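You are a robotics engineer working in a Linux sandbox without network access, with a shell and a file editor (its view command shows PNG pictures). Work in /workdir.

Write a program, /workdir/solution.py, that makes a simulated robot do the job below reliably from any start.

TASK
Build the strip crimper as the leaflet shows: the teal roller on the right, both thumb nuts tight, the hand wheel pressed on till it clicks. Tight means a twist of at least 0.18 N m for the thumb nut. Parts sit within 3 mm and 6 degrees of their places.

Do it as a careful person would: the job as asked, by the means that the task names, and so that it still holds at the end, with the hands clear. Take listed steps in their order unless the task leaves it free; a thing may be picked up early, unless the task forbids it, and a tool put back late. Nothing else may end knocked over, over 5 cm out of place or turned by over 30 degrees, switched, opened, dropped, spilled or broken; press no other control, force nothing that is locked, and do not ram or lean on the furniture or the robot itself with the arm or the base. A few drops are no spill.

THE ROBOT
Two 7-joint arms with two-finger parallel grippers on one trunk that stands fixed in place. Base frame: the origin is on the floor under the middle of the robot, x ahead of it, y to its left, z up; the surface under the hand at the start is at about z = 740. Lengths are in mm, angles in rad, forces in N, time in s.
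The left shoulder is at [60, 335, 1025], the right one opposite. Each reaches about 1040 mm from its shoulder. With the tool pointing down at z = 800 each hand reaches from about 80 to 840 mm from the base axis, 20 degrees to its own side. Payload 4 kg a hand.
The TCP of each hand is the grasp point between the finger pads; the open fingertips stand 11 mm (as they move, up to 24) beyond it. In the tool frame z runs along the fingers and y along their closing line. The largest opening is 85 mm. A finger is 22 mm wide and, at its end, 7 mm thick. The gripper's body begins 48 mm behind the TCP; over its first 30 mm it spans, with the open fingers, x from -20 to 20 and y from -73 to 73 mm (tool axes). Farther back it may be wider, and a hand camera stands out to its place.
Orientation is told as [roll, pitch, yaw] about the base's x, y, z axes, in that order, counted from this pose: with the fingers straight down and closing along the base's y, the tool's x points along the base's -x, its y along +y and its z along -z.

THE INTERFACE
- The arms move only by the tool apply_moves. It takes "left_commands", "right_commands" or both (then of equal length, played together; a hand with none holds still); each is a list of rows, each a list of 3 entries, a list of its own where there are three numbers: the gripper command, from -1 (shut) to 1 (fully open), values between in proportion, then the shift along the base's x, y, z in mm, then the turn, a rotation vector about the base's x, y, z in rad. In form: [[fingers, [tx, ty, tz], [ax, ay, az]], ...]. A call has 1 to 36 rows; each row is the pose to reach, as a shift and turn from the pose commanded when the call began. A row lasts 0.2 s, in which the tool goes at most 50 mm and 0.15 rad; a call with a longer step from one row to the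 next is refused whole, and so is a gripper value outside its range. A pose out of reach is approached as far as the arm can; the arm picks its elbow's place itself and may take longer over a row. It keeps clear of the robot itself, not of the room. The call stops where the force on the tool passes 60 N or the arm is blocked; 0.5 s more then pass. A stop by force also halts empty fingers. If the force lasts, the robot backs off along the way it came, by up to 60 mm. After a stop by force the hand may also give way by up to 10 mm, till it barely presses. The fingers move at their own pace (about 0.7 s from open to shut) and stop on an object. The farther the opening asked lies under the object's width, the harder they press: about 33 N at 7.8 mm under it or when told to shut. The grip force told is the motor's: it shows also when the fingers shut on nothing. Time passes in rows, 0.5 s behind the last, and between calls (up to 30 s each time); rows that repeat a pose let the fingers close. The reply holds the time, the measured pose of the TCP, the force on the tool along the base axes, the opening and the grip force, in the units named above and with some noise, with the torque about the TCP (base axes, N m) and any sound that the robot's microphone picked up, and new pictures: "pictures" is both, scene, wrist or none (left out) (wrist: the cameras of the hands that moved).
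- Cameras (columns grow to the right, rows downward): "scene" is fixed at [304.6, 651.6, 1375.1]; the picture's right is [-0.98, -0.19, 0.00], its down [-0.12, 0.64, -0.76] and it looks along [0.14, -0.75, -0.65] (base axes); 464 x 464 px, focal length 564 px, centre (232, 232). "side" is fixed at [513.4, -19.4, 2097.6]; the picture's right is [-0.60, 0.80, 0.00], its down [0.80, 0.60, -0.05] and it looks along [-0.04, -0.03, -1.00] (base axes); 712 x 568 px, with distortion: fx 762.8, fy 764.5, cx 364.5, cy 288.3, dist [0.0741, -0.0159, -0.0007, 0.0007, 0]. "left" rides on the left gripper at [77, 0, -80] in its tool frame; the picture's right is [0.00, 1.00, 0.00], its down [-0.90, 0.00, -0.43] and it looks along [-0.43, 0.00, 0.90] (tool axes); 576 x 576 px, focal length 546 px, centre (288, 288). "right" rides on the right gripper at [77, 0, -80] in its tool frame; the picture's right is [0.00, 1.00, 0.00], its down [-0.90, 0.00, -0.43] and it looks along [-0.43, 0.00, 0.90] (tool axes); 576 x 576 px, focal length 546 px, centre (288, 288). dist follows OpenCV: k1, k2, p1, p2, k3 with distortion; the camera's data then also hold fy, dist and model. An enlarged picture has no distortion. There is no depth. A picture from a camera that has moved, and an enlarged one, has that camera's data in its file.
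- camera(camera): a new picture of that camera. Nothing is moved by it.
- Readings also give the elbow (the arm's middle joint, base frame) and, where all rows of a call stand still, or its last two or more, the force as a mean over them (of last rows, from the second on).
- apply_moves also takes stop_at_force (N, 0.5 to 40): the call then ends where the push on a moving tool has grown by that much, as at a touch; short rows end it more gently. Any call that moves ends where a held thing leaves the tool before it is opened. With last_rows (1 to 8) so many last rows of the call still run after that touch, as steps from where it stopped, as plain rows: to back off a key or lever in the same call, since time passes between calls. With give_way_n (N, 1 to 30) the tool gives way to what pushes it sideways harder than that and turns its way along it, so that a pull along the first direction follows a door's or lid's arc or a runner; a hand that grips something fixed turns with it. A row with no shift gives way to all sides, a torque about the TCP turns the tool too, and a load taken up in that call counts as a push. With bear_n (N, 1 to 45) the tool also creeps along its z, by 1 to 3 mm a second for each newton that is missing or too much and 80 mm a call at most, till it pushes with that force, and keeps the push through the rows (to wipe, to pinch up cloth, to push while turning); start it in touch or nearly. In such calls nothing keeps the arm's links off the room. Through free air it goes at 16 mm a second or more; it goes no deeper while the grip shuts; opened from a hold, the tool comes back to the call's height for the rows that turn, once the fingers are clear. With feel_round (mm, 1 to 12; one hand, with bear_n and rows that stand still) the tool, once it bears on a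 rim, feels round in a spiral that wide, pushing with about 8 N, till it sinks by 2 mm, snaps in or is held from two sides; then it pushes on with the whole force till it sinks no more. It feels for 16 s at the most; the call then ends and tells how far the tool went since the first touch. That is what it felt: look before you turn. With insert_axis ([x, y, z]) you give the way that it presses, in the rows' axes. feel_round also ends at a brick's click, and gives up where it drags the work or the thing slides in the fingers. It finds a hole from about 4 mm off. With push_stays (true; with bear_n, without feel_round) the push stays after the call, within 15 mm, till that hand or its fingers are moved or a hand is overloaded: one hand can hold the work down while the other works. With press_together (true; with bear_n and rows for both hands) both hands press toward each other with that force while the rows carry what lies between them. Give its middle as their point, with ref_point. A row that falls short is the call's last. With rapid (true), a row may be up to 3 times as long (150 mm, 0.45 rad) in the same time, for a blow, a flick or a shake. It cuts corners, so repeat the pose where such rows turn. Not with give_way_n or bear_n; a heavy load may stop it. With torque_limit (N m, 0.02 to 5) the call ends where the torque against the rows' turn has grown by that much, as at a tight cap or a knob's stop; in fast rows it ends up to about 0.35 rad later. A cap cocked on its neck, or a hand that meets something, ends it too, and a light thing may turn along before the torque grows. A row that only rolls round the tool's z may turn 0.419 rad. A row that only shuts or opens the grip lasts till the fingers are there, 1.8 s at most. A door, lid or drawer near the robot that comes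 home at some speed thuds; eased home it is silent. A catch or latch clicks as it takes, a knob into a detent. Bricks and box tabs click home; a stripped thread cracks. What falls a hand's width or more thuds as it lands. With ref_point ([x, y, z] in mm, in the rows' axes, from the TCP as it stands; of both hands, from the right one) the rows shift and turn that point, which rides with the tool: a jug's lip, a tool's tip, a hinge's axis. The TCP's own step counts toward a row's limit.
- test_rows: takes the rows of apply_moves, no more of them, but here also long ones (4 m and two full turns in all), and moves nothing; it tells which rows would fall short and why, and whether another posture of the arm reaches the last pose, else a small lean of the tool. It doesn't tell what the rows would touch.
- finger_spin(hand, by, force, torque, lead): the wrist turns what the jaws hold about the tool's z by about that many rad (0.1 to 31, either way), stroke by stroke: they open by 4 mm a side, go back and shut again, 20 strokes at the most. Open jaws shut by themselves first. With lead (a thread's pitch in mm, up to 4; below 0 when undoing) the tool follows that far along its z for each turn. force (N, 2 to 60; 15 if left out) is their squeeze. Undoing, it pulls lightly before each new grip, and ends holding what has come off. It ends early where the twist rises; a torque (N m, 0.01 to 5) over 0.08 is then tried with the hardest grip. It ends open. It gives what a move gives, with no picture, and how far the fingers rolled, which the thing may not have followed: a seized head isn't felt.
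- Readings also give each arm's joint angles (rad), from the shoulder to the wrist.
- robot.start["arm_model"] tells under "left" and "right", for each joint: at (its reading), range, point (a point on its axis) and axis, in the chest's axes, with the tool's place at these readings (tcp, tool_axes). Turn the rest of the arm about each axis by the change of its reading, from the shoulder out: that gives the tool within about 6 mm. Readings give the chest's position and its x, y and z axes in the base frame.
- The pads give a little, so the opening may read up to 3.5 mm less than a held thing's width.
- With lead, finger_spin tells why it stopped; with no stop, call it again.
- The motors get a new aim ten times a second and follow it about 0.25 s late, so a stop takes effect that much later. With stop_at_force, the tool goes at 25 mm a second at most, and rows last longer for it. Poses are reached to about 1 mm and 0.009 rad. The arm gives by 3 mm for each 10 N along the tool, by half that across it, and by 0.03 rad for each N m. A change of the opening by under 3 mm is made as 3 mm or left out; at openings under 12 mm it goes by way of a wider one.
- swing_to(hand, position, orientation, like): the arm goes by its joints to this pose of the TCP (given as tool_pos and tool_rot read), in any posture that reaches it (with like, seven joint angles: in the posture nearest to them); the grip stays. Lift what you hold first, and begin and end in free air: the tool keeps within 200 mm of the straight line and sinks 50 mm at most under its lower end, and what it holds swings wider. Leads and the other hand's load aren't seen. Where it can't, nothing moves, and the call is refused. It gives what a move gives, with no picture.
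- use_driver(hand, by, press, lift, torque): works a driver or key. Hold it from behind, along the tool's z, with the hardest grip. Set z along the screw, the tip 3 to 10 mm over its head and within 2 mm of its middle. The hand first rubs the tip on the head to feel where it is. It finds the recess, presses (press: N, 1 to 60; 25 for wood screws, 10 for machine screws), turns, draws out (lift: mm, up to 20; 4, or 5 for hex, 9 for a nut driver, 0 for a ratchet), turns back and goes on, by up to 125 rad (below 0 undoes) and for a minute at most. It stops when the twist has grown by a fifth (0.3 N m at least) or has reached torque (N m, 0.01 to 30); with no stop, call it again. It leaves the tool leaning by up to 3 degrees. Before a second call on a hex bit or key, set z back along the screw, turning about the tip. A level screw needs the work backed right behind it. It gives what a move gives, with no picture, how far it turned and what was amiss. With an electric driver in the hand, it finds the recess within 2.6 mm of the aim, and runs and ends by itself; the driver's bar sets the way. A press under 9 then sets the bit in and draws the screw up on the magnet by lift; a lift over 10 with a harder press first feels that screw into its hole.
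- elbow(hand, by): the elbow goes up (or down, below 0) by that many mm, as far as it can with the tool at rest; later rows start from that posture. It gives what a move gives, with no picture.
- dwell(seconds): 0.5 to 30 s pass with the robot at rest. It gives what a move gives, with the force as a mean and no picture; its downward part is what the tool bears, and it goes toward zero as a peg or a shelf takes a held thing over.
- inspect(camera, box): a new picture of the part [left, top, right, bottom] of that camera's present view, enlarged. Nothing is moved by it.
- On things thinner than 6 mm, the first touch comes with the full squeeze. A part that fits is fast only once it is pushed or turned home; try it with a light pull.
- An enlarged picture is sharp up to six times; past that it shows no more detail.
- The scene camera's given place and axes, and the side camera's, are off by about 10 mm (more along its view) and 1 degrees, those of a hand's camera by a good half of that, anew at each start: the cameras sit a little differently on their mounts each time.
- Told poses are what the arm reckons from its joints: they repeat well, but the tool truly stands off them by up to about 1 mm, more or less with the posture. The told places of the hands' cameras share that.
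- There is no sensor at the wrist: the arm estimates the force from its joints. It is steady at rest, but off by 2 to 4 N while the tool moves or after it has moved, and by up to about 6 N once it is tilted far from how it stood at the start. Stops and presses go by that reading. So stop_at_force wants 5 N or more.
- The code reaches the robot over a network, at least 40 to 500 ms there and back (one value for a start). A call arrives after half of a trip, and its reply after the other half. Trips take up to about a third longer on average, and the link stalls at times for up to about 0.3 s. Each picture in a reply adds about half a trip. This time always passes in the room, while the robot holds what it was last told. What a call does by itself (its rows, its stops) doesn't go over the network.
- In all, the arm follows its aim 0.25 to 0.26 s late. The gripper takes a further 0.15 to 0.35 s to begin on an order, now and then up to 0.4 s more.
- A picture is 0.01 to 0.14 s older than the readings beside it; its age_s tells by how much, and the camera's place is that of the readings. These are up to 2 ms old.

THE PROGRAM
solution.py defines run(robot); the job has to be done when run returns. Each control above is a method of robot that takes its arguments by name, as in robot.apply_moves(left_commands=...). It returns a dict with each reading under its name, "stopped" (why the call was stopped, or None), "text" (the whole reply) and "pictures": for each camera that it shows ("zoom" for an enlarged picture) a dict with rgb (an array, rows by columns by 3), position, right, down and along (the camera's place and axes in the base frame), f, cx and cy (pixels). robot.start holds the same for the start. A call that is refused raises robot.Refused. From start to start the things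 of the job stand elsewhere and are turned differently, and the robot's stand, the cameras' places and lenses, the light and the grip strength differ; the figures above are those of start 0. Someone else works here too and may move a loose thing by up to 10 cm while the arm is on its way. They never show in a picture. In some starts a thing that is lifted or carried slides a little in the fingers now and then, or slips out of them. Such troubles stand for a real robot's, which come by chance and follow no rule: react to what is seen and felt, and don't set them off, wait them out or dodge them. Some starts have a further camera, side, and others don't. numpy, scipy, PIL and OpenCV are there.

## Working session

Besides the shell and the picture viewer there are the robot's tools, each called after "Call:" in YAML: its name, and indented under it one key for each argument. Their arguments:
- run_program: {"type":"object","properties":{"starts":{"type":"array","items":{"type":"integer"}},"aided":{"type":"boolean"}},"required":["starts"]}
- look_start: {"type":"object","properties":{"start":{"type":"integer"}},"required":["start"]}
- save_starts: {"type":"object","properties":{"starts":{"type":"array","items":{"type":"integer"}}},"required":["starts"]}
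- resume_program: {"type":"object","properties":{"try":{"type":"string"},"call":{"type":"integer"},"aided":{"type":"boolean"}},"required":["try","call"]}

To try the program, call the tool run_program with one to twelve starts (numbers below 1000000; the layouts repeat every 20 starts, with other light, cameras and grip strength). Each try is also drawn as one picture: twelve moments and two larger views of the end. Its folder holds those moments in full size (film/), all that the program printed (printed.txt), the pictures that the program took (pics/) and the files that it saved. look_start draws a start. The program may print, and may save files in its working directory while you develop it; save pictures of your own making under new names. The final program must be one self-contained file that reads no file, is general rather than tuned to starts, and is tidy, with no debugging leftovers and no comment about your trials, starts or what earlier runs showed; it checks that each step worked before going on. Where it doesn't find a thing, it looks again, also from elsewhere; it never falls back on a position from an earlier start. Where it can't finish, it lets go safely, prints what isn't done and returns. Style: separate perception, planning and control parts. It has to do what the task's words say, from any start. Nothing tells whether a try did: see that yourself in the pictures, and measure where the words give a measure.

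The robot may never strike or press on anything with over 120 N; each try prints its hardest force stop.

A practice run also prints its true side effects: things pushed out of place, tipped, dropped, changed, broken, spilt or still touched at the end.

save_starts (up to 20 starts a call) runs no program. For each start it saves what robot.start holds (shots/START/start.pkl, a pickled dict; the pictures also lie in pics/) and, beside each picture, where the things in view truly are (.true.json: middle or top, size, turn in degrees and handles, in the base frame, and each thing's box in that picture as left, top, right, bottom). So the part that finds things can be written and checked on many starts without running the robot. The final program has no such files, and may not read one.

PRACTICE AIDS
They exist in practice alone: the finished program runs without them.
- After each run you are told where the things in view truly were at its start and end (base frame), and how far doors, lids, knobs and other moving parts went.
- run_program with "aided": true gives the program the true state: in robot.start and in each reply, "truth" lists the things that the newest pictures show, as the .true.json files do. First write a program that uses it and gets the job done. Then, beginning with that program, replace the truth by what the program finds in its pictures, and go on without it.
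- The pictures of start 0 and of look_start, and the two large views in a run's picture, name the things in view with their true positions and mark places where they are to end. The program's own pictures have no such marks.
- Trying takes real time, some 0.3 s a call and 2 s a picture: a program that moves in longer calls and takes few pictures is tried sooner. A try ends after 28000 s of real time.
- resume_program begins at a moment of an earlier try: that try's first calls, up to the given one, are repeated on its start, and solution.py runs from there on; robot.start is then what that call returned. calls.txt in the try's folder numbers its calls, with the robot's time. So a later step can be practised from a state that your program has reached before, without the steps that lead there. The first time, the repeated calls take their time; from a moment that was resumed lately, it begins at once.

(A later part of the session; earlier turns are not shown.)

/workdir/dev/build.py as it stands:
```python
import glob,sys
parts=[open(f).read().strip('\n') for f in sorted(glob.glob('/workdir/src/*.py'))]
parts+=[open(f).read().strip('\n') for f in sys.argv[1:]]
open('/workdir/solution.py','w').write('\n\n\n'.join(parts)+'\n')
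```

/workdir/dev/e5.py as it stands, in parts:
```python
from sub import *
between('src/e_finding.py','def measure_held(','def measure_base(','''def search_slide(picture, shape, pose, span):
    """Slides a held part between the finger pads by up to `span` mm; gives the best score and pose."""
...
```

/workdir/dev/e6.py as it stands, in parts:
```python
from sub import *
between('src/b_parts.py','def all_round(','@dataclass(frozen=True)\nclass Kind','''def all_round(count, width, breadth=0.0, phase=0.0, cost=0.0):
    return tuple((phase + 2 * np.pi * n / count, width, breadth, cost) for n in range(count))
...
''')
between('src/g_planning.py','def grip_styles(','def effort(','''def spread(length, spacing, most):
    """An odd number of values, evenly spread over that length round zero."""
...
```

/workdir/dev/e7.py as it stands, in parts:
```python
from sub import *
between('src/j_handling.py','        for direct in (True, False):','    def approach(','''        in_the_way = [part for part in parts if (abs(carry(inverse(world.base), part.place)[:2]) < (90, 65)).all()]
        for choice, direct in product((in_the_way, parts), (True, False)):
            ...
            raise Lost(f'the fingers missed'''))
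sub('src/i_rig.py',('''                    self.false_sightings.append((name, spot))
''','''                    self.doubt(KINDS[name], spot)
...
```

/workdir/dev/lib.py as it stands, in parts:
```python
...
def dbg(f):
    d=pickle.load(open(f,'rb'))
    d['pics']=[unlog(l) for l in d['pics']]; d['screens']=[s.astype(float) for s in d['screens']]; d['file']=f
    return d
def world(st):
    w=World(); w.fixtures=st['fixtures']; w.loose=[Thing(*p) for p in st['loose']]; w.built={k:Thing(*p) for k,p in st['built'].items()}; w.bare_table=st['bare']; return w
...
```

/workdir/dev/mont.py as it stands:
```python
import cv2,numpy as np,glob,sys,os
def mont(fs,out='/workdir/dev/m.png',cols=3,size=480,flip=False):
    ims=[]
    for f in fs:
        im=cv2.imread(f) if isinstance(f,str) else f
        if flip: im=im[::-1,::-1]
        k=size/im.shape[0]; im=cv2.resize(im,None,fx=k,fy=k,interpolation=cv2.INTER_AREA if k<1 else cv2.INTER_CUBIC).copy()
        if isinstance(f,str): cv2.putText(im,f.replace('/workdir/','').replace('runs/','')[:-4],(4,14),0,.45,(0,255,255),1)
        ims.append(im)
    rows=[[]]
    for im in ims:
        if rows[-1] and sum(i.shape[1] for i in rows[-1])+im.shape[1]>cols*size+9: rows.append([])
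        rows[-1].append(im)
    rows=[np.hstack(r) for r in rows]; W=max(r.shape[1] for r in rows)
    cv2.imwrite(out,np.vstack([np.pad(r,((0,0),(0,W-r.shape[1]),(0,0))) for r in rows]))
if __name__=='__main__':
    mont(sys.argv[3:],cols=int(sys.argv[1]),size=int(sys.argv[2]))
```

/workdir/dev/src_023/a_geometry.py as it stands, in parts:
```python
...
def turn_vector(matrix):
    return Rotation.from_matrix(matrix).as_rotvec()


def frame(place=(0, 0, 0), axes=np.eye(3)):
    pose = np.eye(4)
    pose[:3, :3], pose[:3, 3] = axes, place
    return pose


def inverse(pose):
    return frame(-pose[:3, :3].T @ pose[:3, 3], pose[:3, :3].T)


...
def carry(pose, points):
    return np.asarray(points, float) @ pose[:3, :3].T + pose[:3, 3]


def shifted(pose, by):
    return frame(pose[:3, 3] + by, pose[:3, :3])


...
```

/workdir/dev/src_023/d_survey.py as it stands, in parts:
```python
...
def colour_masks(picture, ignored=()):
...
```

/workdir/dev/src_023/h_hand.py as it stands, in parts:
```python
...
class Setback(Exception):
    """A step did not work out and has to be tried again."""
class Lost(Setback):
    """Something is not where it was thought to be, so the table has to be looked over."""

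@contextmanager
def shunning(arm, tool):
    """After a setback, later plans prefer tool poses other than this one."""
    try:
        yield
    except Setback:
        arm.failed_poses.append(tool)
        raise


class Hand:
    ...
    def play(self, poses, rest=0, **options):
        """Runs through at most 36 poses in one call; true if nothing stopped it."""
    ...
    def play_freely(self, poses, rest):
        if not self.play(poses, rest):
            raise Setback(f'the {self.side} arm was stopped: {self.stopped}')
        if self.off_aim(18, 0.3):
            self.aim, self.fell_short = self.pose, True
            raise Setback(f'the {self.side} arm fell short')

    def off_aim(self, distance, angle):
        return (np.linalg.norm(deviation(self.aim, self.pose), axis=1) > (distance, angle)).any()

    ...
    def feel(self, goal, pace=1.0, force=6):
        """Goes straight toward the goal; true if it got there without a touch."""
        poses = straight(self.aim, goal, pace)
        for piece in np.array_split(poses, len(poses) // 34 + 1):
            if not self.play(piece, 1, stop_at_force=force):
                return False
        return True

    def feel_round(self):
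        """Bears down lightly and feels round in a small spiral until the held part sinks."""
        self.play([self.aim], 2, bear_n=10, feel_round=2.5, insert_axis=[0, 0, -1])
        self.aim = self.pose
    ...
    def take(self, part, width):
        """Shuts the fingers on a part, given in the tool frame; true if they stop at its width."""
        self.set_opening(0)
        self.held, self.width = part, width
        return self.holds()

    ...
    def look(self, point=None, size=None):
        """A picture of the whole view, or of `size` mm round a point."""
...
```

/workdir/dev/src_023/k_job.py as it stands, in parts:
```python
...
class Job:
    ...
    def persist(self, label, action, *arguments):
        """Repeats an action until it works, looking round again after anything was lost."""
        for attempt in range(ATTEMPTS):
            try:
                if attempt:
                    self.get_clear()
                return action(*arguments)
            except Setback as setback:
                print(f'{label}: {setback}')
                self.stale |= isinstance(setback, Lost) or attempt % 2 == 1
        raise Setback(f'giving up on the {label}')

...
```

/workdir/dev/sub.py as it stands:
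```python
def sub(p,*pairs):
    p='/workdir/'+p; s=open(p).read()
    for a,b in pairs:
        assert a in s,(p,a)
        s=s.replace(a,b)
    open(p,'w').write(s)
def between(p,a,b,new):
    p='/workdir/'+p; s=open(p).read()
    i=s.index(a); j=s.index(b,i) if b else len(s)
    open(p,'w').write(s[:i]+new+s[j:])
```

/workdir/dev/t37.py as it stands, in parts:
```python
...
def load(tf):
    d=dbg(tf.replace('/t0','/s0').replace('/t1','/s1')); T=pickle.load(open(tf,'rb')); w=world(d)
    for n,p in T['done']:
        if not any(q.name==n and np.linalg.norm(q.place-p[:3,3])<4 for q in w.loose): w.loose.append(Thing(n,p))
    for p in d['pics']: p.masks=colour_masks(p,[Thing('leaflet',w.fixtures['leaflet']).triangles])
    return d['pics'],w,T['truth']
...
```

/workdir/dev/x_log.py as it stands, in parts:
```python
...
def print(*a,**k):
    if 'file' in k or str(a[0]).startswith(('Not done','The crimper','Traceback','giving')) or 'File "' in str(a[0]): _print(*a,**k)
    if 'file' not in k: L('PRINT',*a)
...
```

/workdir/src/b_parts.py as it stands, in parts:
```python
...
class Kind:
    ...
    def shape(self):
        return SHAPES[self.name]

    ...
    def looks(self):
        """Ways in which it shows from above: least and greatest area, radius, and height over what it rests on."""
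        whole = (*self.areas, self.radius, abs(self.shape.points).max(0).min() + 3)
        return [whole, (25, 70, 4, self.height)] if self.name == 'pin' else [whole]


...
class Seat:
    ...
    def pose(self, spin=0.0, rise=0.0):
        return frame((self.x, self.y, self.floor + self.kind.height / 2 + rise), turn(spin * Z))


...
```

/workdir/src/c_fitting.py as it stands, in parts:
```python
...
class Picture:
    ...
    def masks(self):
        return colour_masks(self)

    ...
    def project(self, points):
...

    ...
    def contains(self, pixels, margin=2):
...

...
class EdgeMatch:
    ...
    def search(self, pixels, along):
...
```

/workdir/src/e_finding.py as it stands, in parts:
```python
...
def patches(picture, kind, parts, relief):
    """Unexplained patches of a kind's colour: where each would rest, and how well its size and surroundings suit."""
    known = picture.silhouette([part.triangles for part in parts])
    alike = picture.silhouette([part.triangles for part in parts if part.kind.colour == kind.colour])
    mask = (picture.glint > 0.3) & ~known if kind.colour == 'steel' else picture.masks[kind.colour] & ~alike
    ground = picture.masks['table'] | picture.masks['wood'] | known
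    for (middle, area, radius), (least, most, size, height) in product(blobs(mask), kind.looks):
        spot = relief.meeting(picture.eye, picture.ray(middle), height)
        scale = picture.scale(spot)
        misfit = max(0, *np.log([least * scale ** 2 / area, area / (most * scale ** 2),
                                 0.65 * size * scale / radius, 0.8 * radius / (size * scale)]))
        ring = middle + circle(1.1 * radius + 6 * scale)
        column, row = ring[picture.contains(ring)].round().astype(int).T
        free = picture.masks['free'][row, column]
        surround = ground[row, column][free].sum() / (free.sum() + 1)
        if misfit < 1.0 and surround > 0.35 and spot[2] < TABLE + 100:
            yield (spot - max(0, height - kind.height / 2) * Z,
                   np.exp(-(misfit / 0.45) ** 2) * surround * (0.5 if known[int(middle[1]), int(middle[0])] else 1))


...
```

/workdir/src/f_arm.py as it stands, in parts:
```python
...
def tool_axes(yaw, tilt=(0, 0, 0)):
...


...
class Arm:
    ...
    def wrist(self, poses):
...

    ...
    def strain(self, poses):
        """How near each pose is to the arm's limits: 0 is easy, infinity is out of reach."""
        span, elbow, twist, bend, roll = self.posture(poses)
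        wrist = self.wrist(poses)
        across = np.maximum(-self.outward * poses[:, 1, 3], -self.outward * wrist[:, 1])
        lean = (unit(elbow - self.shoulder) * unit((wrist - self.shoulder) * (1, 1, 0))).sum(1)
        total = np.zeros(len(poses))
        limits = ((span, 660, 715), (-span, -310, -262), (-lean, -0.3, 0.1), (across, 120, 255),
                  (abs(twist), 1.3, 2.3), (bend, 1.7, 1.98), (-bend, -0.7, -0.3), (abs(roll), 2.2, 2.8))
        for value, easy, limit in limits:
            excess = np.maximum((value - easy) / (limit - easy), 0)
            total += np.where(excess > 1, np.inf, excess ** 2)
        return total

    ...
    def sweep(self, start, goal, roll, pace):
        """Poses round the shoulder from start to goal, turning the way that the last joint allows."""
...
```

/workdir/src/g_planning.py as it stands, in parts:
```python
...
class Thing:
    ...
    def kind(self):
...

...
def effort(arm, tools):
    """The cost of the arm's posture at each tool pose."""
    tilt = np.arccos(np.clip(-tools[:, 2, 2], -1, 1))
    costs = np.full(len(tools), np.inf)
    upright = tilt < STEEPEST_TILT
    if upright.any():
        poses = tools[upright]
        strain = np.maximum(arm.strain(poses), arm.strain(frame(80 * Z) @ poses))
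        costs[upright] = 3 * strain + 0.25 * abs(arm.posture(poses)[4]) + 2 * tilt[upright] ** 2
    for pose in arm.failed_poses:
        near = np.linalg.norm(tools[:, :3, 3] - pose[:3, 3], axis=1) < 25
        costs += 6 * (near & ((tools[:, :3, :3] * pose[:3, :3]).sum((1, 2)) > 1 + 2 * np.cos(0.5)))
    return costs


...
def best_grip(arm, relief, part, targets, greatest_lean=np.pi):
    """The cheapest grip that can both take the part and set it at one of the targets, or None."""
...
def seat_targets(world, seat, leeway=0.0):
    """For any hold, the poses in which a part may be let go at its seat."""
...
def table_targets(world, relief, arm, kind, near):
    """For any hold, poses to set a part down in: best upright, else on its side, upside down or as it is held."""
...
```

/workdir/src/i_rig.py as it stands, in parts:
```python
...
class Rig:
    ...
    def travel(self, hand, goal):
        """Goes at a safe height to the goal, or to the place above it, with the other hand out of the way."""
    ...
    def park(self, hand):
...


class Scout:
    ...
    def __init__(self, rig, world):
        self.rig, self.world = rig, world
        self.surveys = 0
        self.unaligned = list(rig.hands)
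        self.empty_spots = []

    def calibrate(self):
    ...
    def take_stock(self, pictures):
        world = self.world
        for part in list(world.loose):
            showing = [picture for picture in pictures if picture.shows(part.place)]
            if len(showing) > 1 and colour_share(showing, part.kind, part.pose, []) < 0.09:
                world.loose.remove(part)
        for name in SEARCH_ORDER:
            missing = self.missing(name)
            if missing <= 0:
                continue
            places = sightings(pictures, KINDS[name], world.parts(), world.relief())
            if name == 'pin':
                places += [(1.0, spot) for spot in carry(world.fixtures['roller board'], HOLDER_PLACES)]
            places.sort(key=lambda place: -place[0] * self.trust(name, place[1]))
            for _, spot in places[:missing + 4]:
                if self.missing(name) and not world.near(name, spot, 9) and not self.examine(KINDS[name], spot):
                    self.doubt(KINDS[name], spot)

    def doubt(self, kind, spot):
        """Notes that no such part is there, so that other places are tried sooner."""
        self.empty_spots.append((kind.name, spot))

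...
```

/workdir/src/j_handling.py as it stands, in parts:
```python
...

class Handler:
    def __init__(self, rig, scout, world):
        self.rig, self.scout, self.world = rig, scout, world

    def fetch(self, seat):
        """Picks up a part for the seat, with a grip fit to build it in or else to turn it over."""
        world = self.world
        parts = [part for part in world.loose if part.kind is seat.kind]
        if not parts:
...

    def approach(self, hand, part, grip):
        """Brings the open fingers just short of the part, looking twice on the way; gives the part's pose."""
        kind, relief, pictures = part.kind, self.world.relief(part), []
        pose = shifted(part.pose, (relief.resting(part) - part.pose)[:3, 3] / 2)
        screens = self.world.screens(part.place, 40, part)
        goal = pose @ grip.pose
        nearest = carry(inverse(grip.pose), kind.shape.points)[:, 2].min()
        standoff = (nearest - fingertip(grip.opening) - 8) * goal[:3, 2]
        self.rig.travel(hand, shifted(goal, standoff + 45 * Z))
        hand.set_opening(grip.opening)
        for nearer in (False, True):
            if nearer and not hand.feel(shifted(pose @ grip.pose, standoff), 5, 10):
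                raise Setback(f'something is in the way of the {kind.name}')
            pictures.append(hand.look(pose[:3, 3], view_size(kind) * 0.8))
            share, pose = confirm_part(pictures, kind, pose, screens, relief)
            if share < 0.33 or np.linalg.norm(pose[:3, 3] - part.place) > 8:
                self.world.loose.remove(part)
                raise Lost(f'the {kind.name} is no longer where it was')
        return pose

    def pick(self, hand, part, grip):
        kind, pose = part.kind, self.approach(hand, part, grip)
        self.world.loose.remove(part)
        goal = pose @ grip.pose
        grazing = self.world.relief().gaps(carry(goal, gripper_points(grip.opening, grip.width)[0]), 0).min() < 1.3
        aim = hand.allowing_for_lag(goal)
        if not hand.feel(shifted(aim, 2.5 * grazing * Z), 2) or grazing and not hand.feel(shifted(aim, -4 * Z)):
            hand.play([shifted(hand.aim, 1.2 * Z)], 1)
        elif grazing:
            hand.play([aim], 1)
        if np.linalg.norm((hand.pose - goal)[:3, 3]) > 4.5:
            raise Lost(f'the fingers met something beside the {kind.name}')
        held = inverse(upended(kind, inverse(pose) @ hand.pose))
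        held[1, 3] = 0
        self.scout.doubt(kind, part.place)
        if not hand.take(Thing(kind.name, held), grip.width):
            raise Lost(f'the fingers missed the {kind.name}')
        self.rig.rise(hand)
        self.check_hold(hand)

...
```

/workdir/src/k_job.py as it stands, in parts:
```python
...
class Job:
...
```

```bash
cd /workdir; grep -h -o "(row [0-9]*: [^;)]*" runs/0{1[6-9],2}*/log.txt | sed 's/(row [0-9]*: //' | sort | uniq -c; grep "would meet\|joint" runs/0{1[6-9],2}*/log.txt | grep -v 024_start38 | cut -c1-420 | head -20; grep -l test_rows dev/*.py
```

```text
     18 joint 1 at its end (1 is at the shoulder
     23 joint 6, 7 at its end (1 is at the shoulder
     11 the arm would meet the other arm
runs/016_start33/log.txt:[712 1084s]     apply_moves {} |  | ['left hand out of reach, approached as far as the arm can: row 3 (row 3: joint 6, 7 at its end (1 is at the shoulder); short by 5.0 mm and 0.07 rad)'] F [0.8, -1.6, -0.4] T [0.29, 0.0, -0.06] P [452.3, -60.3, 895.7] w 85.2
runs/016_start33/log.txt:[715 1087s]     apply_moves {} |  | ['left hand out of reach, approached as far as the arm can: row 1 (row 1: joint 6, 7 at its end (1 is at the shoulder); short by 14.0 mm and 0.105 rad)'] F [-0.1, -1.1, -0.5] T [0.21, -0.08, -0.15] P [451.2, -59.2, 896.4] w 85.2
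runs/016_start33/log.txt:[718 1090s]     apply_moves {} |  | ['left hand out of reach, approached as far as the arm can: row 1 (row 1: joint 6, 7 at its end (1 is at the shoulder); short by 11.0 mm and 0.105 rad)'] F [0.0, -0.4, -0.4] T [0.08, -0.14, -0.05] P [448.9, -58.5, 897.5] w 85.2
runs/016_start33/log.txt:[721 1093s]     apply_moves {} |  | ['left hand out of reach, approached as far as the arm can: row 1 (row 1: joint 6, 7 at its end (1 is at the shoulder); short by 13.0 mm and 0.105 rad)'] F [1.0, 0.1, 0.3] T [0.08, 0.09, -0.05] P [446.6, -56.3, 898.4] w 85.2
runs/016_start33/log.txt:[724 1097s]     apply_moves {} |  | ['left hand out of reach, approached as far as the arm can: row 1 (row 1: joint 6, 7 at its end (1 is at the shoulder); short by 21.0 mm and 0.105 rad)'] F [0.0, -0.4, 0.1] T [0.11, -0.17, -0.14] P [445.8, -55.0, 899.5] w 85.2
runs/016_start33/log.txt:[727 1100s]     apply_moves {} |  | ['left hand out of reach, approached as far as the arm can: row 1 (row 1: joint 6, 7 at its end (1 is at the shoulder); short by 10.0 mm and 0.105 rad)'] F [0.3, 0.0, 0.0] T [0.08, -0.05, -0.08] P [443.5, -55.0, 900.4] w 85.2
runs/016_start33/log.txt:[730 1103s]     apply_moves {} |  | ['left hand out of reach, approached as far as the arm can: row 1 (row 1: joint 6, 7 at its end (1 is at the shoulder); short by 14.0 mm and 0.105 rad)'] F [-0.9, -0.9, 0.5] T [0.2, -0.27, -0.14] P [442.7, -53.9, 901.4] w 85.2
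runs/016_start33/log.txt:[733 1107s]     apply_moves {} |  | ['left hand out of reach, approached as far as the arm can: row 1 (row 1: joint 6, 7 at its end (1 is at the shoulder); short by 10.0 mm and 0.105 rad)'] F [0.1, -0.7, -0.5] T [0.15, -0.01, -0.01] P [440.1, -53.1, 902.5] w 85.2
runs/016_start33/log.txt:[736 1110s]     apply_moves {} |  | ['left hand out of reach, approached as far as the arm can: row 1 (row 1: joint 6, 7 at its end (1 is at the shoulder); short by 13.0 mm and 0.105 rad)'] F [0.8, -1.3, -0.7] T [0.16, 0.02, 0.0] P [438.2, -51.6, 903.2] w 85.2
runs/016_start33/log.txt:[739 1113s]     apply_moves {} |  | ['left hand out of reach, approached as far as the arm can: row 1 (row 1: joint 6, 7 at its end (1 is at the shoulder); short by 20.0 mm and 0.105 rad)'] F [-0.3, -1.1, 0.0] T [0.17, -0.16, -0.02] P [437.2, -49.9, 904.5] w 85.2
runs/016_start33/log.txt:[742 1117s]     apply_moves {} |  | ['left hand out of reach, approached as far as the arm can: row 1 (row 1: joint 6, 7 at its end (1 is at the shoulder); short by 9.0 mm and 0.105 rad)'] F [0.1, -1.0, 0.1] T [0.11, -0.09, 0.02] P [434.8, -50.0, 904.3] w 85.2
runs/016_start33/log.txt:[743 1117s]     apply_moves {} |  | ['left hand out of reach, approached as far as the arm can: row 1 (row 1: joint 6, 7 at its end (1 is at the shoulder); short by 33.0 mm and 0.052 rad)'] F [0.8, -1.3, -1.5] T [0.22, 0.0, -0.08] P [436.0, -45.5, 905.8] w 85.2
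runs/016_start33/log.txt:[746 1121s]     apply_moves {} |  | ['left hand out of reach, approached as far as the arm can: row 1 (row 1: joint 6, 7 at its end (1 is at the shoulder); short by 33.0 mm and 0.052 rad)'] F [-0.6, 0.3, -0.3] T [-0.08, -0.25, -0.07] P [435.7, -41.3, 906.9] w 85.2
runs/016_start33/log.txt:[749 1124s]     apply_moves {} |  | ['left hand out of reach, approached as far as the arm can: row 1 (row 1: joint 6, 7 at its end (1 is at the shoulder); short by 32.0 mm and 0.052 rad)'] F [0.0, 0.6, -0.9] T [-0.17, -0.14, -0.02] P [436.2, -36.0, 907.8] w 85.2
runs/016_start33/log.txt:[752 1127s]     apply_moves {} |  | ['left hand out of reach, approached as far as the arm can: row 1 (row 1: joint 6, 7 at its end (1 is at the shoulder); short by 32.0 mm and 0.052 rad)'] F [-0.3, -1.4, 0.0] T [0.25, -0.21, -0.06] P [436.1, -32.4, 909.4] w 85.2
runs/016_start33/log.txt:[755 1131s]     apply_moves {} |  | ['left hand out of reach, approached as far as the arm can: row 1 (row 1: joint 6, 7 at its end (1 is at the shoulder); short by 32.0 mm and 0.052 rad)'] F [1.7, -1.2, -0.6] T [0.16, 0.2, -0.1] P [436.3, -27.4, 910.7] w 85.2
runs/016_start33/log.txt:[758 1134s]     apply_moves {} |  | ['left hand out of reach, approached as far as the arm can: row 1 (row 1: joint 6, 7 at its end (1 is at the shoulder); short by 31.0 mm and 0.052 rad)'] F [-0.9, -0.9, -0.6] T [0.1, -0.23, 0.0] P [436.4, -23.6, 911.5] w 85.2
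runs/016_start33/log.txt:[761 1137s]     apply_moves {} |  | ['left hand out of reach, approached as far as the arm can: row 1 (row 1: joint 6, 7 at its end (1 is at the shoulder); short by 33.0 mm and 0.07 rad)'] F [-2.8, -2.0, -0.2] T [0.32, -0.45, -0.01] P [436.3, -18.8, 913.0] w 85.2
runs/016_start33/log.txt:[764 1140s]     apply_moves {} |  | ['left hand out of reach, approached as far as the arm can: row 1 (row 1: joint 6, 7 at its end (1 is at the shoulder); short by 33.0 mm and 0.07 rad)'] F [-0.5, 0.0, 0.5] T [0.04, -0.16, -0.01] P [436.1, -14.5, 913.9] w 85.2
runs/016_start33/log.txt:[767 1144s]     apply_moves {} |  | ['left hand out of reach, approached as far as the arm can: row 1 (row 1: joint 6, 7 at its end (1 is at the shoulder); short by 32.0 mm and 0.07 rad)'] F [0.1, -1.4, 0.2] T [0.28, -0.15, 0.05] P [435.6, -10.2, 915.1] w 85.2
```

```bash
cd /workdir; cat > dev/x_probe.py <<'E'
import pickle,re
def run(robot):
    job=Job(robot); rig=job.rig
    for h in sorted(rig.hands,key=lambda h:h is not rig.working): rig.park(h)
    hand=rig.hands[0]; arm=hand.arm; rng=np.random.default_rng(1); out=[]
    rig.travel(hand,frame((450,100,930),tool_axes(0.3)))
    n=0
    while len(out)<500:
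        a=rng.uniform(0,2*np.pi); t=rng.uniform(0,1.02)
        goal=frame((rng.uniform(230,420),rng.uniform(-260,480),rng.choice([768,850])),tool_axes(rng.uniform(-np.pi,np.pi),t*np.array([np.cos(a),np.sin(a),0])))
        e=effort(arm,goal[None])[0]
        if not np.isfinite(e) or arm.wrist(goal)[0]>200: continue
        up=frame(np.r_[goal[:2,3],870],goal[:3,:3])
        way=list(arm.sweep(hand.aim,up,hand.roll,60)); way=way[::-1][::2][::-1]+[goal]
        rows=[[1,(p[:3,3]-hand.aim[:3,3]).tolist(),turn_vector(p[:3,:3]@hand.aim[:3,:3].T).tolist()] for p in way]
        try: text=robot.test_rows(left_commands=rows)['text']
        except robot.Refused as r: text='REFUSED '+str(r)
        out.append((goal,e,arm.wrist(goal),len(rows),text))
    pickle.dump(out,open('probe.pkl','wb')); print(out[0][-1][:500])
E
python dev/build.py dev/x_probe.py
```

```text
(no output)
```

Call:
run_program:
  starts: [38]
  aided: true

```text
start 38: the program ran to its end; ended at 63 s after 503 calls; force stops 0; side effects: none; picture: runs/025_start38/film.png
truly, at the start (base frame, mm): crimper base middle [455.0, -14.0, 775.0], turned -73.0 degrees; axle pin middle [520.0, 279.0, 772.0], turned -97.0 degrees; thick washer middle [509.0, 186.0, 758.0], turned -97.0 degrees; spacer middle [295.0, -3.0, 753.0], turned -29.0 degrees; slotted strip guide middle [380.0, 286.0, 767.0], turned -97.0 degrees; axle pin middle [515.0, 235.0, 772.0], turned -97.0 degrees; thick washer middle [505.0, 148.0, 758.0], turned -97.0 degrees; spacer middle [445.0, -258.0, 761.0], turned -90.0 degrees; slotted strip guide middle [293.0, 291.0, 759.0], turned 46.0 degrees; short fluted roller middle [662.0, 248.0, 751.0], turned 65.0 degrees; necked fluted roller middle [431.0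, 195.0, 771.0], turned -154.0 degrees; top plate middle [515.0, -272.0, 762.0], turned -90.0 degrees; thumb nut middle [295.0, -168.0, 746.0], turned -141.0 degrees; thumb nut middle [333.0, -253.0, 751.0], turned -135.0 degrees; hand wheel middle [406.0, -331.0, 759.0], turned -90.0 degrees; crimper leaflet middle [711.0, -44.0, 873.0], turned -92.0 degrees
truly, at the end (base frame, mm): crimper base middle [455.0, -14.0, 775.0], turned -73.0 degrees; axle pin middle [520.0, 279.0, 772.0], turned -97.0 degrees; thick washer middle [509.0, 186.0, 758.0], turned -97.0 degrees; spacer middle [295.0, -3.0, 753.0], turned -29.0 degrees; slotted strip guide middle [380.0, 286.0, 767.0], turned -97.0 degrees; axle pin middle [515.0, 235.0, 772.0], turned -97.0 degrees; thick washer middle [505.0, 148.0, 758.0], turned -97.0 degrees; spacer middle [445.0, -258.0, 761.0], turned -90.0 degrees; slotted strip guide middle [293.0, 291.0, 759.0], turned 46.0 degrees; short fluted roller middle [662.0, 248.0, 751.0], turned 65.0 degrees; necked fluted roller middle [431.0, 195.0, 771.0], turned -154.0 degrees; top plate middle [515.0, -272.0, 762.0], turned -90.0 degrees; thumb nut middle [295.0, -168.0, 746.0], turned -141.0 degrees; thumb nut middle [333.0, -253.0, 751.0], turned -135.0 degrees; hand wheel middle [406.0, -331.0, 759.0], turned -90.0 degrees; board of rollers middle [444.0, 228.0, 751.0], turned -97.0 degrees
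left hand would fall short: row 16, 17 (row 16: joint 6, 7 at its end (1 is at the shoulder); short by 1.0 mm and 0.227 rad; another posture of the arm reaches the last pose)
```

```bash
cd /workdir/dev; cat > t46.py <<'E'
from lib import *
import re,collections
import matplotlib; matplotlib.use('Agg'); import matplotlib.pyplot as plt
O=pickle.load(open('/workdir/runs/025_start38/probe.pkl','rb'))
def cls(t):
    m=re.search(r'\(row \d+: ([^;(]*)',t); return m.group(1).strip() if m else t[:30]
C=[cls(o[-1]) for o in O]; print(collections.Counter(C))
W=np.array([o[2] for o in O]); fig,ax=plt.subplots(1,2,figsize=(11,6))
for c in set(C):
    i=np.array([k==c for k in C]); ax[0].scatter(W[i,0],W[i,1],label=c,s=14); ax[1].scatter(W[i,2],W[i,1],s=14)
ax[0].legend(fontsize=7); plt.tight_layout(); plt.savefig('m.png',dpi=80)
E
python t46.py
```

```text
Traceback (most recent call last):
  File "/workdir/dev/t46.py", line 3, in <module>
    import matplotlib; matplotlib.use('Agg'); import matplotlib.pyplot as plt
    ^^^^^^^^^^^^^^^^^
ModuleNotFoundError: No module named 'matplotlib'
```

```bash
cd /workdir/dev; cat > t46.py <<'E'
from lib import *
import re,collections
O=pickle.load(open('/workdir/runs/025_start38/probe.pkl','rb'))
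def cls(t):
    m=re.search(r'\(row \d+: ([^;(]*)',t); return m.group(1).strip() if m else t[:30]
C=[cls(o[-1]) for o in O]; print(collections.Counter(C))
for c in set(C):
    if 'meet' in c:
        print(c)
        for o,k in zip(O,C):
            if k==c: print('  ',o[2].round(), '%.1f'%o[1], round(np.linalg.norm(o[2]-(60,-335,1025))), round(np.hypot(*o[2][:2])),o[3],o[4][27:50])
ok=[o for o,k in zip(O,C) if 'meet' not in k and 'joint' not in k]
print('ok nearest trunk',[o[2].round().tolist() for o in sorted(ok,key=lambda o:np.hypot(*o[2][:2]))[:8]])
print('ok nearest shoulder',[(o[2].round().tolist(),round(np.linalg.norm(o[2]-(60,-335,1025)))) for o in sorted(ok,key=lambda o:np.linalg.norm(o[2]-(60,-335,1025)))[:8]])
E
python t46.py | head -70
```

```text
Counter({'every row is in reach': 437, 'joint 6, 7 at its end': 38, 'the arm would meet the other arm': 7, 'joint 7 at its end': 6, 'joint 4 at its end': 4, 'joint 4, 6, 7 at its end': 4, "the arm would meet the robot's body": 2, 'joint 4, 7 at its end': 2})
the arm would meet the other arm
   [  28. -227.  997.] 3.7 116 228 16  row 16 (row 16: the ar
   [  52. -251. 1045.] 4.9 87 256 10  row 9, 10 (row 9: the 
   [  92. -248. 1026.] 3.5 93 264 10  row 10 (row 10: the ar
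   [  88. -242.  982.] 3.9 106 258 5  row 5 (row 5: the arm 
   [  18. -232. 1042.] 4.1 113 232 9  row 9 (row 9: the arm 
   [  31. -230. 1060.] 3.8 115 232 9  row 9 (row 9: the arm 
   [  31. -242.  996.] 3.6 102 244 8  row 8 (row 8: the arm 
the arm would meet the robot's body
   [-13.   8. 951.] 2.3 359 15 6  row 5, 6 (row 5: the a
   [ 34. -59. 978.] 1.7 281 68 11  row 11 (row 11: the ar
ok nearest trunk [[13.0, -9.0, 1046.0], [19.0, 14.0, 1060.0], [22.0, 9.0, 1043.0], [7.0, 24.0, 943.0], [10.0, 24.0, 935.0], [34.0, 8.0, 941.0], [34.0, -18.0, 998.0], [40.0, 15.0, 1028.0]]
ok nearest shoulder [([147.0, -254.0, 1013.0], 119), ([62.0, -214.0, 1025.0], 121), ([-5.0, -231.0, 1024.0], 123), ([136.0, -235.0, 1007.0], 127), ([152.0, -246.0, 1046.0], 130), ([132.0, -229.0, 1048.0], 131), ([18.0, -222.0, 965.0], 134), ([103.0, -207.0, 1023.0], 135)]
```

```bash
cd /workdir/dev; cat > t47.py <<'E'
from lib import *
ims=[]
for f in sorted(glob.glob('/workdir/runs/024_start39/s0*.pkl'))[-3:-1]:
    d=dbg(f); w=world(d); row=[]
    for p in d['pics']:
        c=np.array([493,223,760.]); u=p.project(c)
        if not p.contains(u,30): continue
        p.masks=colour_masks(p,[Thing('leaflet',w.fixtures['leaflet']).triangles])
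        x,y=u.round().astype(int); a=p.rgb[y-30:y+30,x-30:x+30,::-1]; m=np.zeros_like(a); m[p.masks['steel'][y-30:y+30,x-30:x+30]]=90; m[p.masks['white'][y-30:y+30,x-30:x+30]]=255
        row.append(cv2.resize(np.vstack([a,m]),None,fx=2.5,fy=2.5))
    row=(row+[0*row[0]]*7)[:7]; ims.append(np.hstack(row))
cv2.imwrite('m.png',np.vstack(ims))
E
python t47.py
```

```text
(no output)
```

View /workdir/dev/m.png

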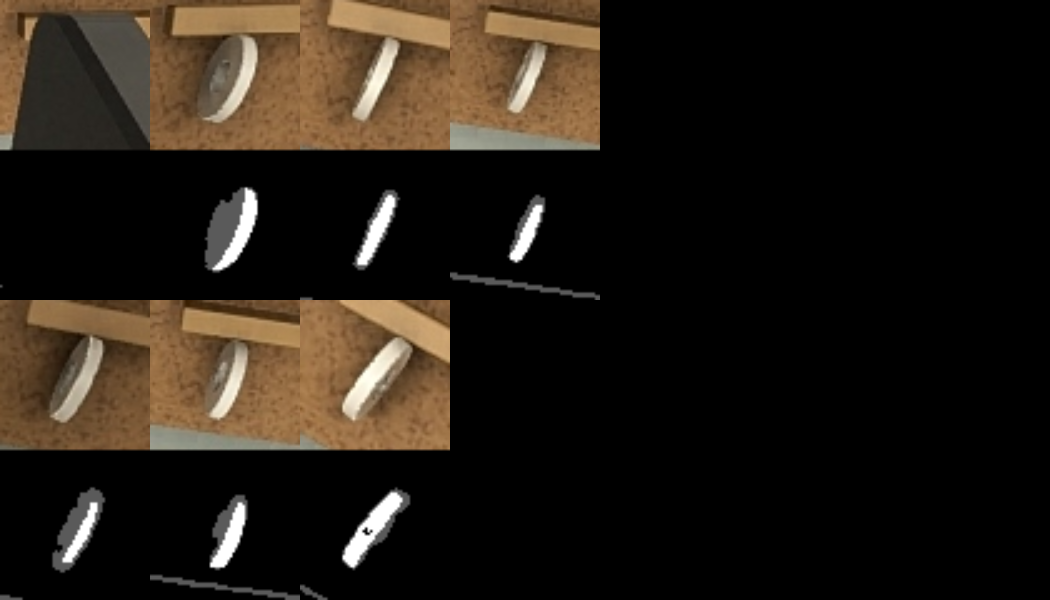

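```bash
cd /workdir/dev; cat > ed.py <<'E'
from sub import *
sub('src/b_parts.py',
('''        """Ways in which it shows from above: least and greatest area, radius, and height over what it rests on."""
        whole = (*self.areas, self.radius, abs(self.shape.points).max(0).min() + 3)
        return [whole, (25, 70, 4, self.height)] if self.name == 'pin' else [whole]
''','''        """Patches that it may show as: least and greatest area, radius, height over the ground and over its middle."""
        whole = (*self.areas, self.radius, abs(self.shape.points).max(0).min() + 3, 0)
        on_end = {'pin': (25, 70, 4, 48, 24), 'washer': (60, 140, 11.5, 21, 9), 'plate': (650, 1800, 73, 28, 12)}
        return [whole, on_end[self.name]] if self.name in on_end else [whole]
'''))
sub('src/e_finding.py',
("(least, most, size, height) in product","(least, most, size, height, over) in product"),
("""            yield (spot - max(0, height - kind.height / 2) * Z,
                   np.exp(-(misfit / 0.45) ** 2) * surround * (0.5 if known[int(middle[1]), int(middle[0])] else 1))
""","""            merit = np.exp(-(misfit / 0.45) ** 2) * surround
            yield spot - over * Z, merit / 2 if known[int(middle[1]), int(middle[0])] else merit
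"""))
sub('src/f_arm.py',
("""        limits = ((span, 660, 715), (-span, -310, -262), (-lean, -0.3, 0.1), (across, 120, 255),
""","""        from_other_shoulder = np.linalg.norm(wrist - self.shoulder * (1, -1, 1), axis=1)
        limits = ((span, 660, 715), (-span, -310, -262), (-lean, -0.3, 0.1), (across, 120, 255),
                  (-from_other_shoulder, -220, -150), (-np.hypot(*wrist[:, :2].T), -170, -100),
"""))
sub('src/g_planning.py',
("    for pose in arm.failed_poses:","    for pose, penalty in arm.failed_poses:"),
("        costs += 6 * (near &","        costs += penalty * (near &"))
sub('src/h_hand.py',
('''@contextmanager
def shunning''','''class OutOfReach(Setback):
    """The arm did not get to a pose."""


@contextmanager
def shunning'''),
("""    except Setback:
        arm.failed_poses.append(tool)
""","""    except Setback as setback:
        arm.failed_poses.append((tool, 30 if isinstance(setback, OutOfReach) else 6))
"""),
("""        if self.off_aim(18, 0.3):
            self.aim, self.fell_short = self.pose, True
            raise Setback(f'the {self.side} arm fell short')
""","""        self.check_arrival(18, 0.3)

    def check_arrival(self, distance, angle):
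        if self.off_aim(distance, angle):
            self.aim, self.fell_short = self.pose, True
            raise OutOfReach(f'the {self.side} arm fell short')
"""),
("""                return False
        return True

    def feel_round""","""                return False
            if 'out of reach' in self.reply['text']:
                self.check_arrival(3, 0.05)
        return True

    def feel_round"""))
sub('src/i_rig.py',
("        self.empty_spots = []\n","        self.old_spots, self.empty_spots = [], []\n"),
("""            if name == 'pin':
                places +=""","""            places += [(0.25, spot) for other, spot in self.old_spots if other == name][-1:]
            if name == 'pin':
                places +="""),
('''    def doubt(self, kind, spot):''','''    def forget(self, part):
        """Takes a part off the list of those lying about; should it go missing, its old place is worth a look."""
        self.world.loose.remove(part)
        self.old_spots.append((part.name, part.place))

    def doubt(self, kind, spot):'''),
("                world.loose.remove(part)\n        for name in SEARCH","                self.forget(part)\n        for name in SEARCH"))
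between('src/j_handling.py',"class Handler:","    def approach",'''DEAR_GRIP, REGRIP_COST = 20, 15


class Handler:
    def __init__(self, rig, scout, world):
        self.rig, self.scout, self.world = rig, scout, world

    def plans(self, seat, parts, direct):
        """For each of the parts and each hand, the best grip to build it in directly or else to set it down anew."""
        world = self.world
        for part, hand in product(parts, self.rig.hands):
            relief = world.relief(part)
            if direct:
                grip = best_grip(hand.arm, relief, part, seat_targets(world, seat), seat.kind.lean)
            else:
                grip = best_grip(hand.arm, relief, part, table_targets(world, relief, hand.arm, part.kind, part.place))
            if grip:
                yield grip.cost + REGRIP_COST * (not direct) + 0.5 * (hand is not self.rig.working), hand, part, grip

    def fetch(self, seat):
        """Picks up a part for the seat; one that lies on the crimper goes first."""
        world = self.world
        parts = [part for part in world.loose if part.kind is seat.kind]
        if not parts:
            raise Lost(f'no {seat.kind.name} was found')
        in_the_way = [part for part in parts if (abs(carry(inverse(world.base), part.place)[:2]) < (90, 65)).all()]
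        for choice in (in_the_way, parts):
            plans = list(self.plans(seat, choice, direct=True))
            if all(cost > DEAR_GRIP for cost, *_ in plans):
                plans += self.plans(seat, choice, direct=False)
            if plans:
                _, hand, part, grip = min(plans, key=lambda plan: plan[0])
                with shunning(hand.arm, part.pose @ grip.pose):
                    self.pick(hand, part, grip)
                return
        for part in parts:
            self.scout.forget(part)
        raise Lost(f'the {seat.kind.name} cannot be gripped where it lies')

''')
sub('src/j_handling.py',
("                self.world.loose.remove(part)\n","                self.scout.forget(part)\n"),
("""        kind, pose = part.kind, self.approach(hand, part, grip)
        self.world.loose.remove(part)
""","""        kind, pose = part.kind, self.approach(hand, part, grip)
        self.scout.forget(part)
"""),
("""shifted(aim, -4 * Z)):
            hand.play([shifted(hand.aim, 1.2 * Z)], 1)
""","""shifted(aim, -8 * Z)):
            hand.play([shifted(hand.aim, max(1.2, (aim - hand.aim)[2, 3] - 3) * Z)], 1)
"""),
("""        self.scout.doubt(kind, part.place)
        if not hand.take(Thing(kind.name, held), grip.width):
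            raise Lost(f'the fingers missed the {kind.name}')
""","""        if not hand.take(Thing(kind.name, held), grip.width):
            raise Lost(f'the fingers missed the {kind.name}')
        self.scout.doubt(kind, part.place)
"""))
E
python ed.py; sed -n 60,85p ../src/j_handling.py; cat t37.py | head -50; cat x_r.py
```

```text
                self.scout.forget(part)
                raise Lost(f'the {kind.name} is no longer where it was')
        return pose

    def pick(self, hand, part, grip):
        kind, pose = part.kind, self.approach(hand, part, grip)
        self.scout.forget(part)
        goal = pose @ grip.pose
        grazing = self.world.relief().gaps(carry(goal, gripper_points(grip.opening, grip.width)[0]), 0).min() < 1.3
        aim = hand.allowing_for_lag(goal)
        if not hand.feel(shifted(aim, 2.5 * grazing * Z), 2) or grazing and not hand.feel(shifted(aim, -8 * Z)):
            hand.play([shifted(hand.aim, max(1.2, (aim - hand.aim)[2, 3] - 3) * Z)], 1)
        elif grazing:
            hand.play([aim], 1)
        if np.linalg.norm((hand.pose - goal)[:3, 3]) > 4.5:
            raise Lost(f'the fingers met something beside the {kind.name}')
        held = inverse(upended(kind, inverse(pose) @ hand.pose))
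        held[1, 3] = 0
        if not hand.take(Thing(kind.name, held), grip.width):
            raise Lost(f'the fingers missed the {kind.name}')
        self.scout.doubt(kind, part.place)
        self.rig.rise(hand)
        self.check_hold(hand)

    def check_hold(self, hand):
        """Measures how the part sits between the fingers; gives the picture."""
from lib import *
import time
from multiprocessing import Pool
def load(tf):
    d=dbg(tf.replace('/t0','/s0').replace('/t1','/s1')); T=pickle.load(open(tf,'rb')); w=world(d)
    for n,p in T['done']:
        if not any(q.name==n and np.linalg.norm(q.place-p[:3,3])<4 for q in w.loose): w.loose.append(Thing(n,p))
    for p in d['pics']: p.masks=colour_masks(p,[Thing('leaflet',w.fixtures['leaflet']).triangles])
    return d['pics'],w,T['truth']
def one(tf):
    pics,w,truth=load(tf); out=[]
    for part in list(w.loose):
        T=[t for t in truth if NAMES.get(t['name'])==part.name and np.linalg.norm(t['centre']-part.place)<6]
        if not T: out.append((tf[18:30],part.name,'stale',part.place.round(), colour_share(pics,part.kind,part.pose,[]))); continue
        cs=colour_share(pics,part.kind,part.pose,w.screens(part.place,30,part))
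        w.loose.remove(part)
        S=SIGHT(pics,part.kind,w); w.loose.append(part)
        e=[np.linalg.norm((s-part.place)[:2]) for s in S]; r=[i for i,x in enumerate(e) if x<16]
        out.append((tf[18:30],part.name,r[0] if r else None,(S[r[0]]-part.place).round() if r else part.place.round(),len(S),T[0].get('tilt'),round(cs,2)))
    return out
if len(sys.argv)>1: SIGHT=lambda p,k,w:[s for s in sightings(p,k,[q.triangles for q in w.parts()]) if w.relief().gaps(s,0)>-120]
else: SIGHT=lambda p,k,w:[s for m,s in sorted(sightings(p,k,w.parts(),w.relief()),key=lambda e:-e[0])]
if __name__=='__main__':
    with Pool(2) as p: R=sum(p.map(one,sorted(glob.glob('/workdir/runs/022_*/t[0-9]*.pkl'))),[])
    for r in R:
        if r[2]!=0 or np.linalg.norm(r[3])>12 or r[-1]<0.3: print(*r)
    print(len(R),'first',sum(r[2]==0 for r in R),'none',sum(r[2] is None for r in R),'mean list',np.mean([r[4] for r in R if r[2]!='stale']))
RESUME='/workdir/runs/016_start35/state_475.pkl'
def resumed(job):
    h=job.rig.working
    c=h.call
    def call(n,**k):
        try: r=c(n,**k)
        except Setback as e: _print(e); raise
        _print(n,np.round(k.get('like',0),2),r[h.side+'_joint angles'],r[h.side+'_tool_pos'],r['stopped'],r['t']); return r
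    h.call=call
    job.rig.park(h); _print(h.tangled)
```

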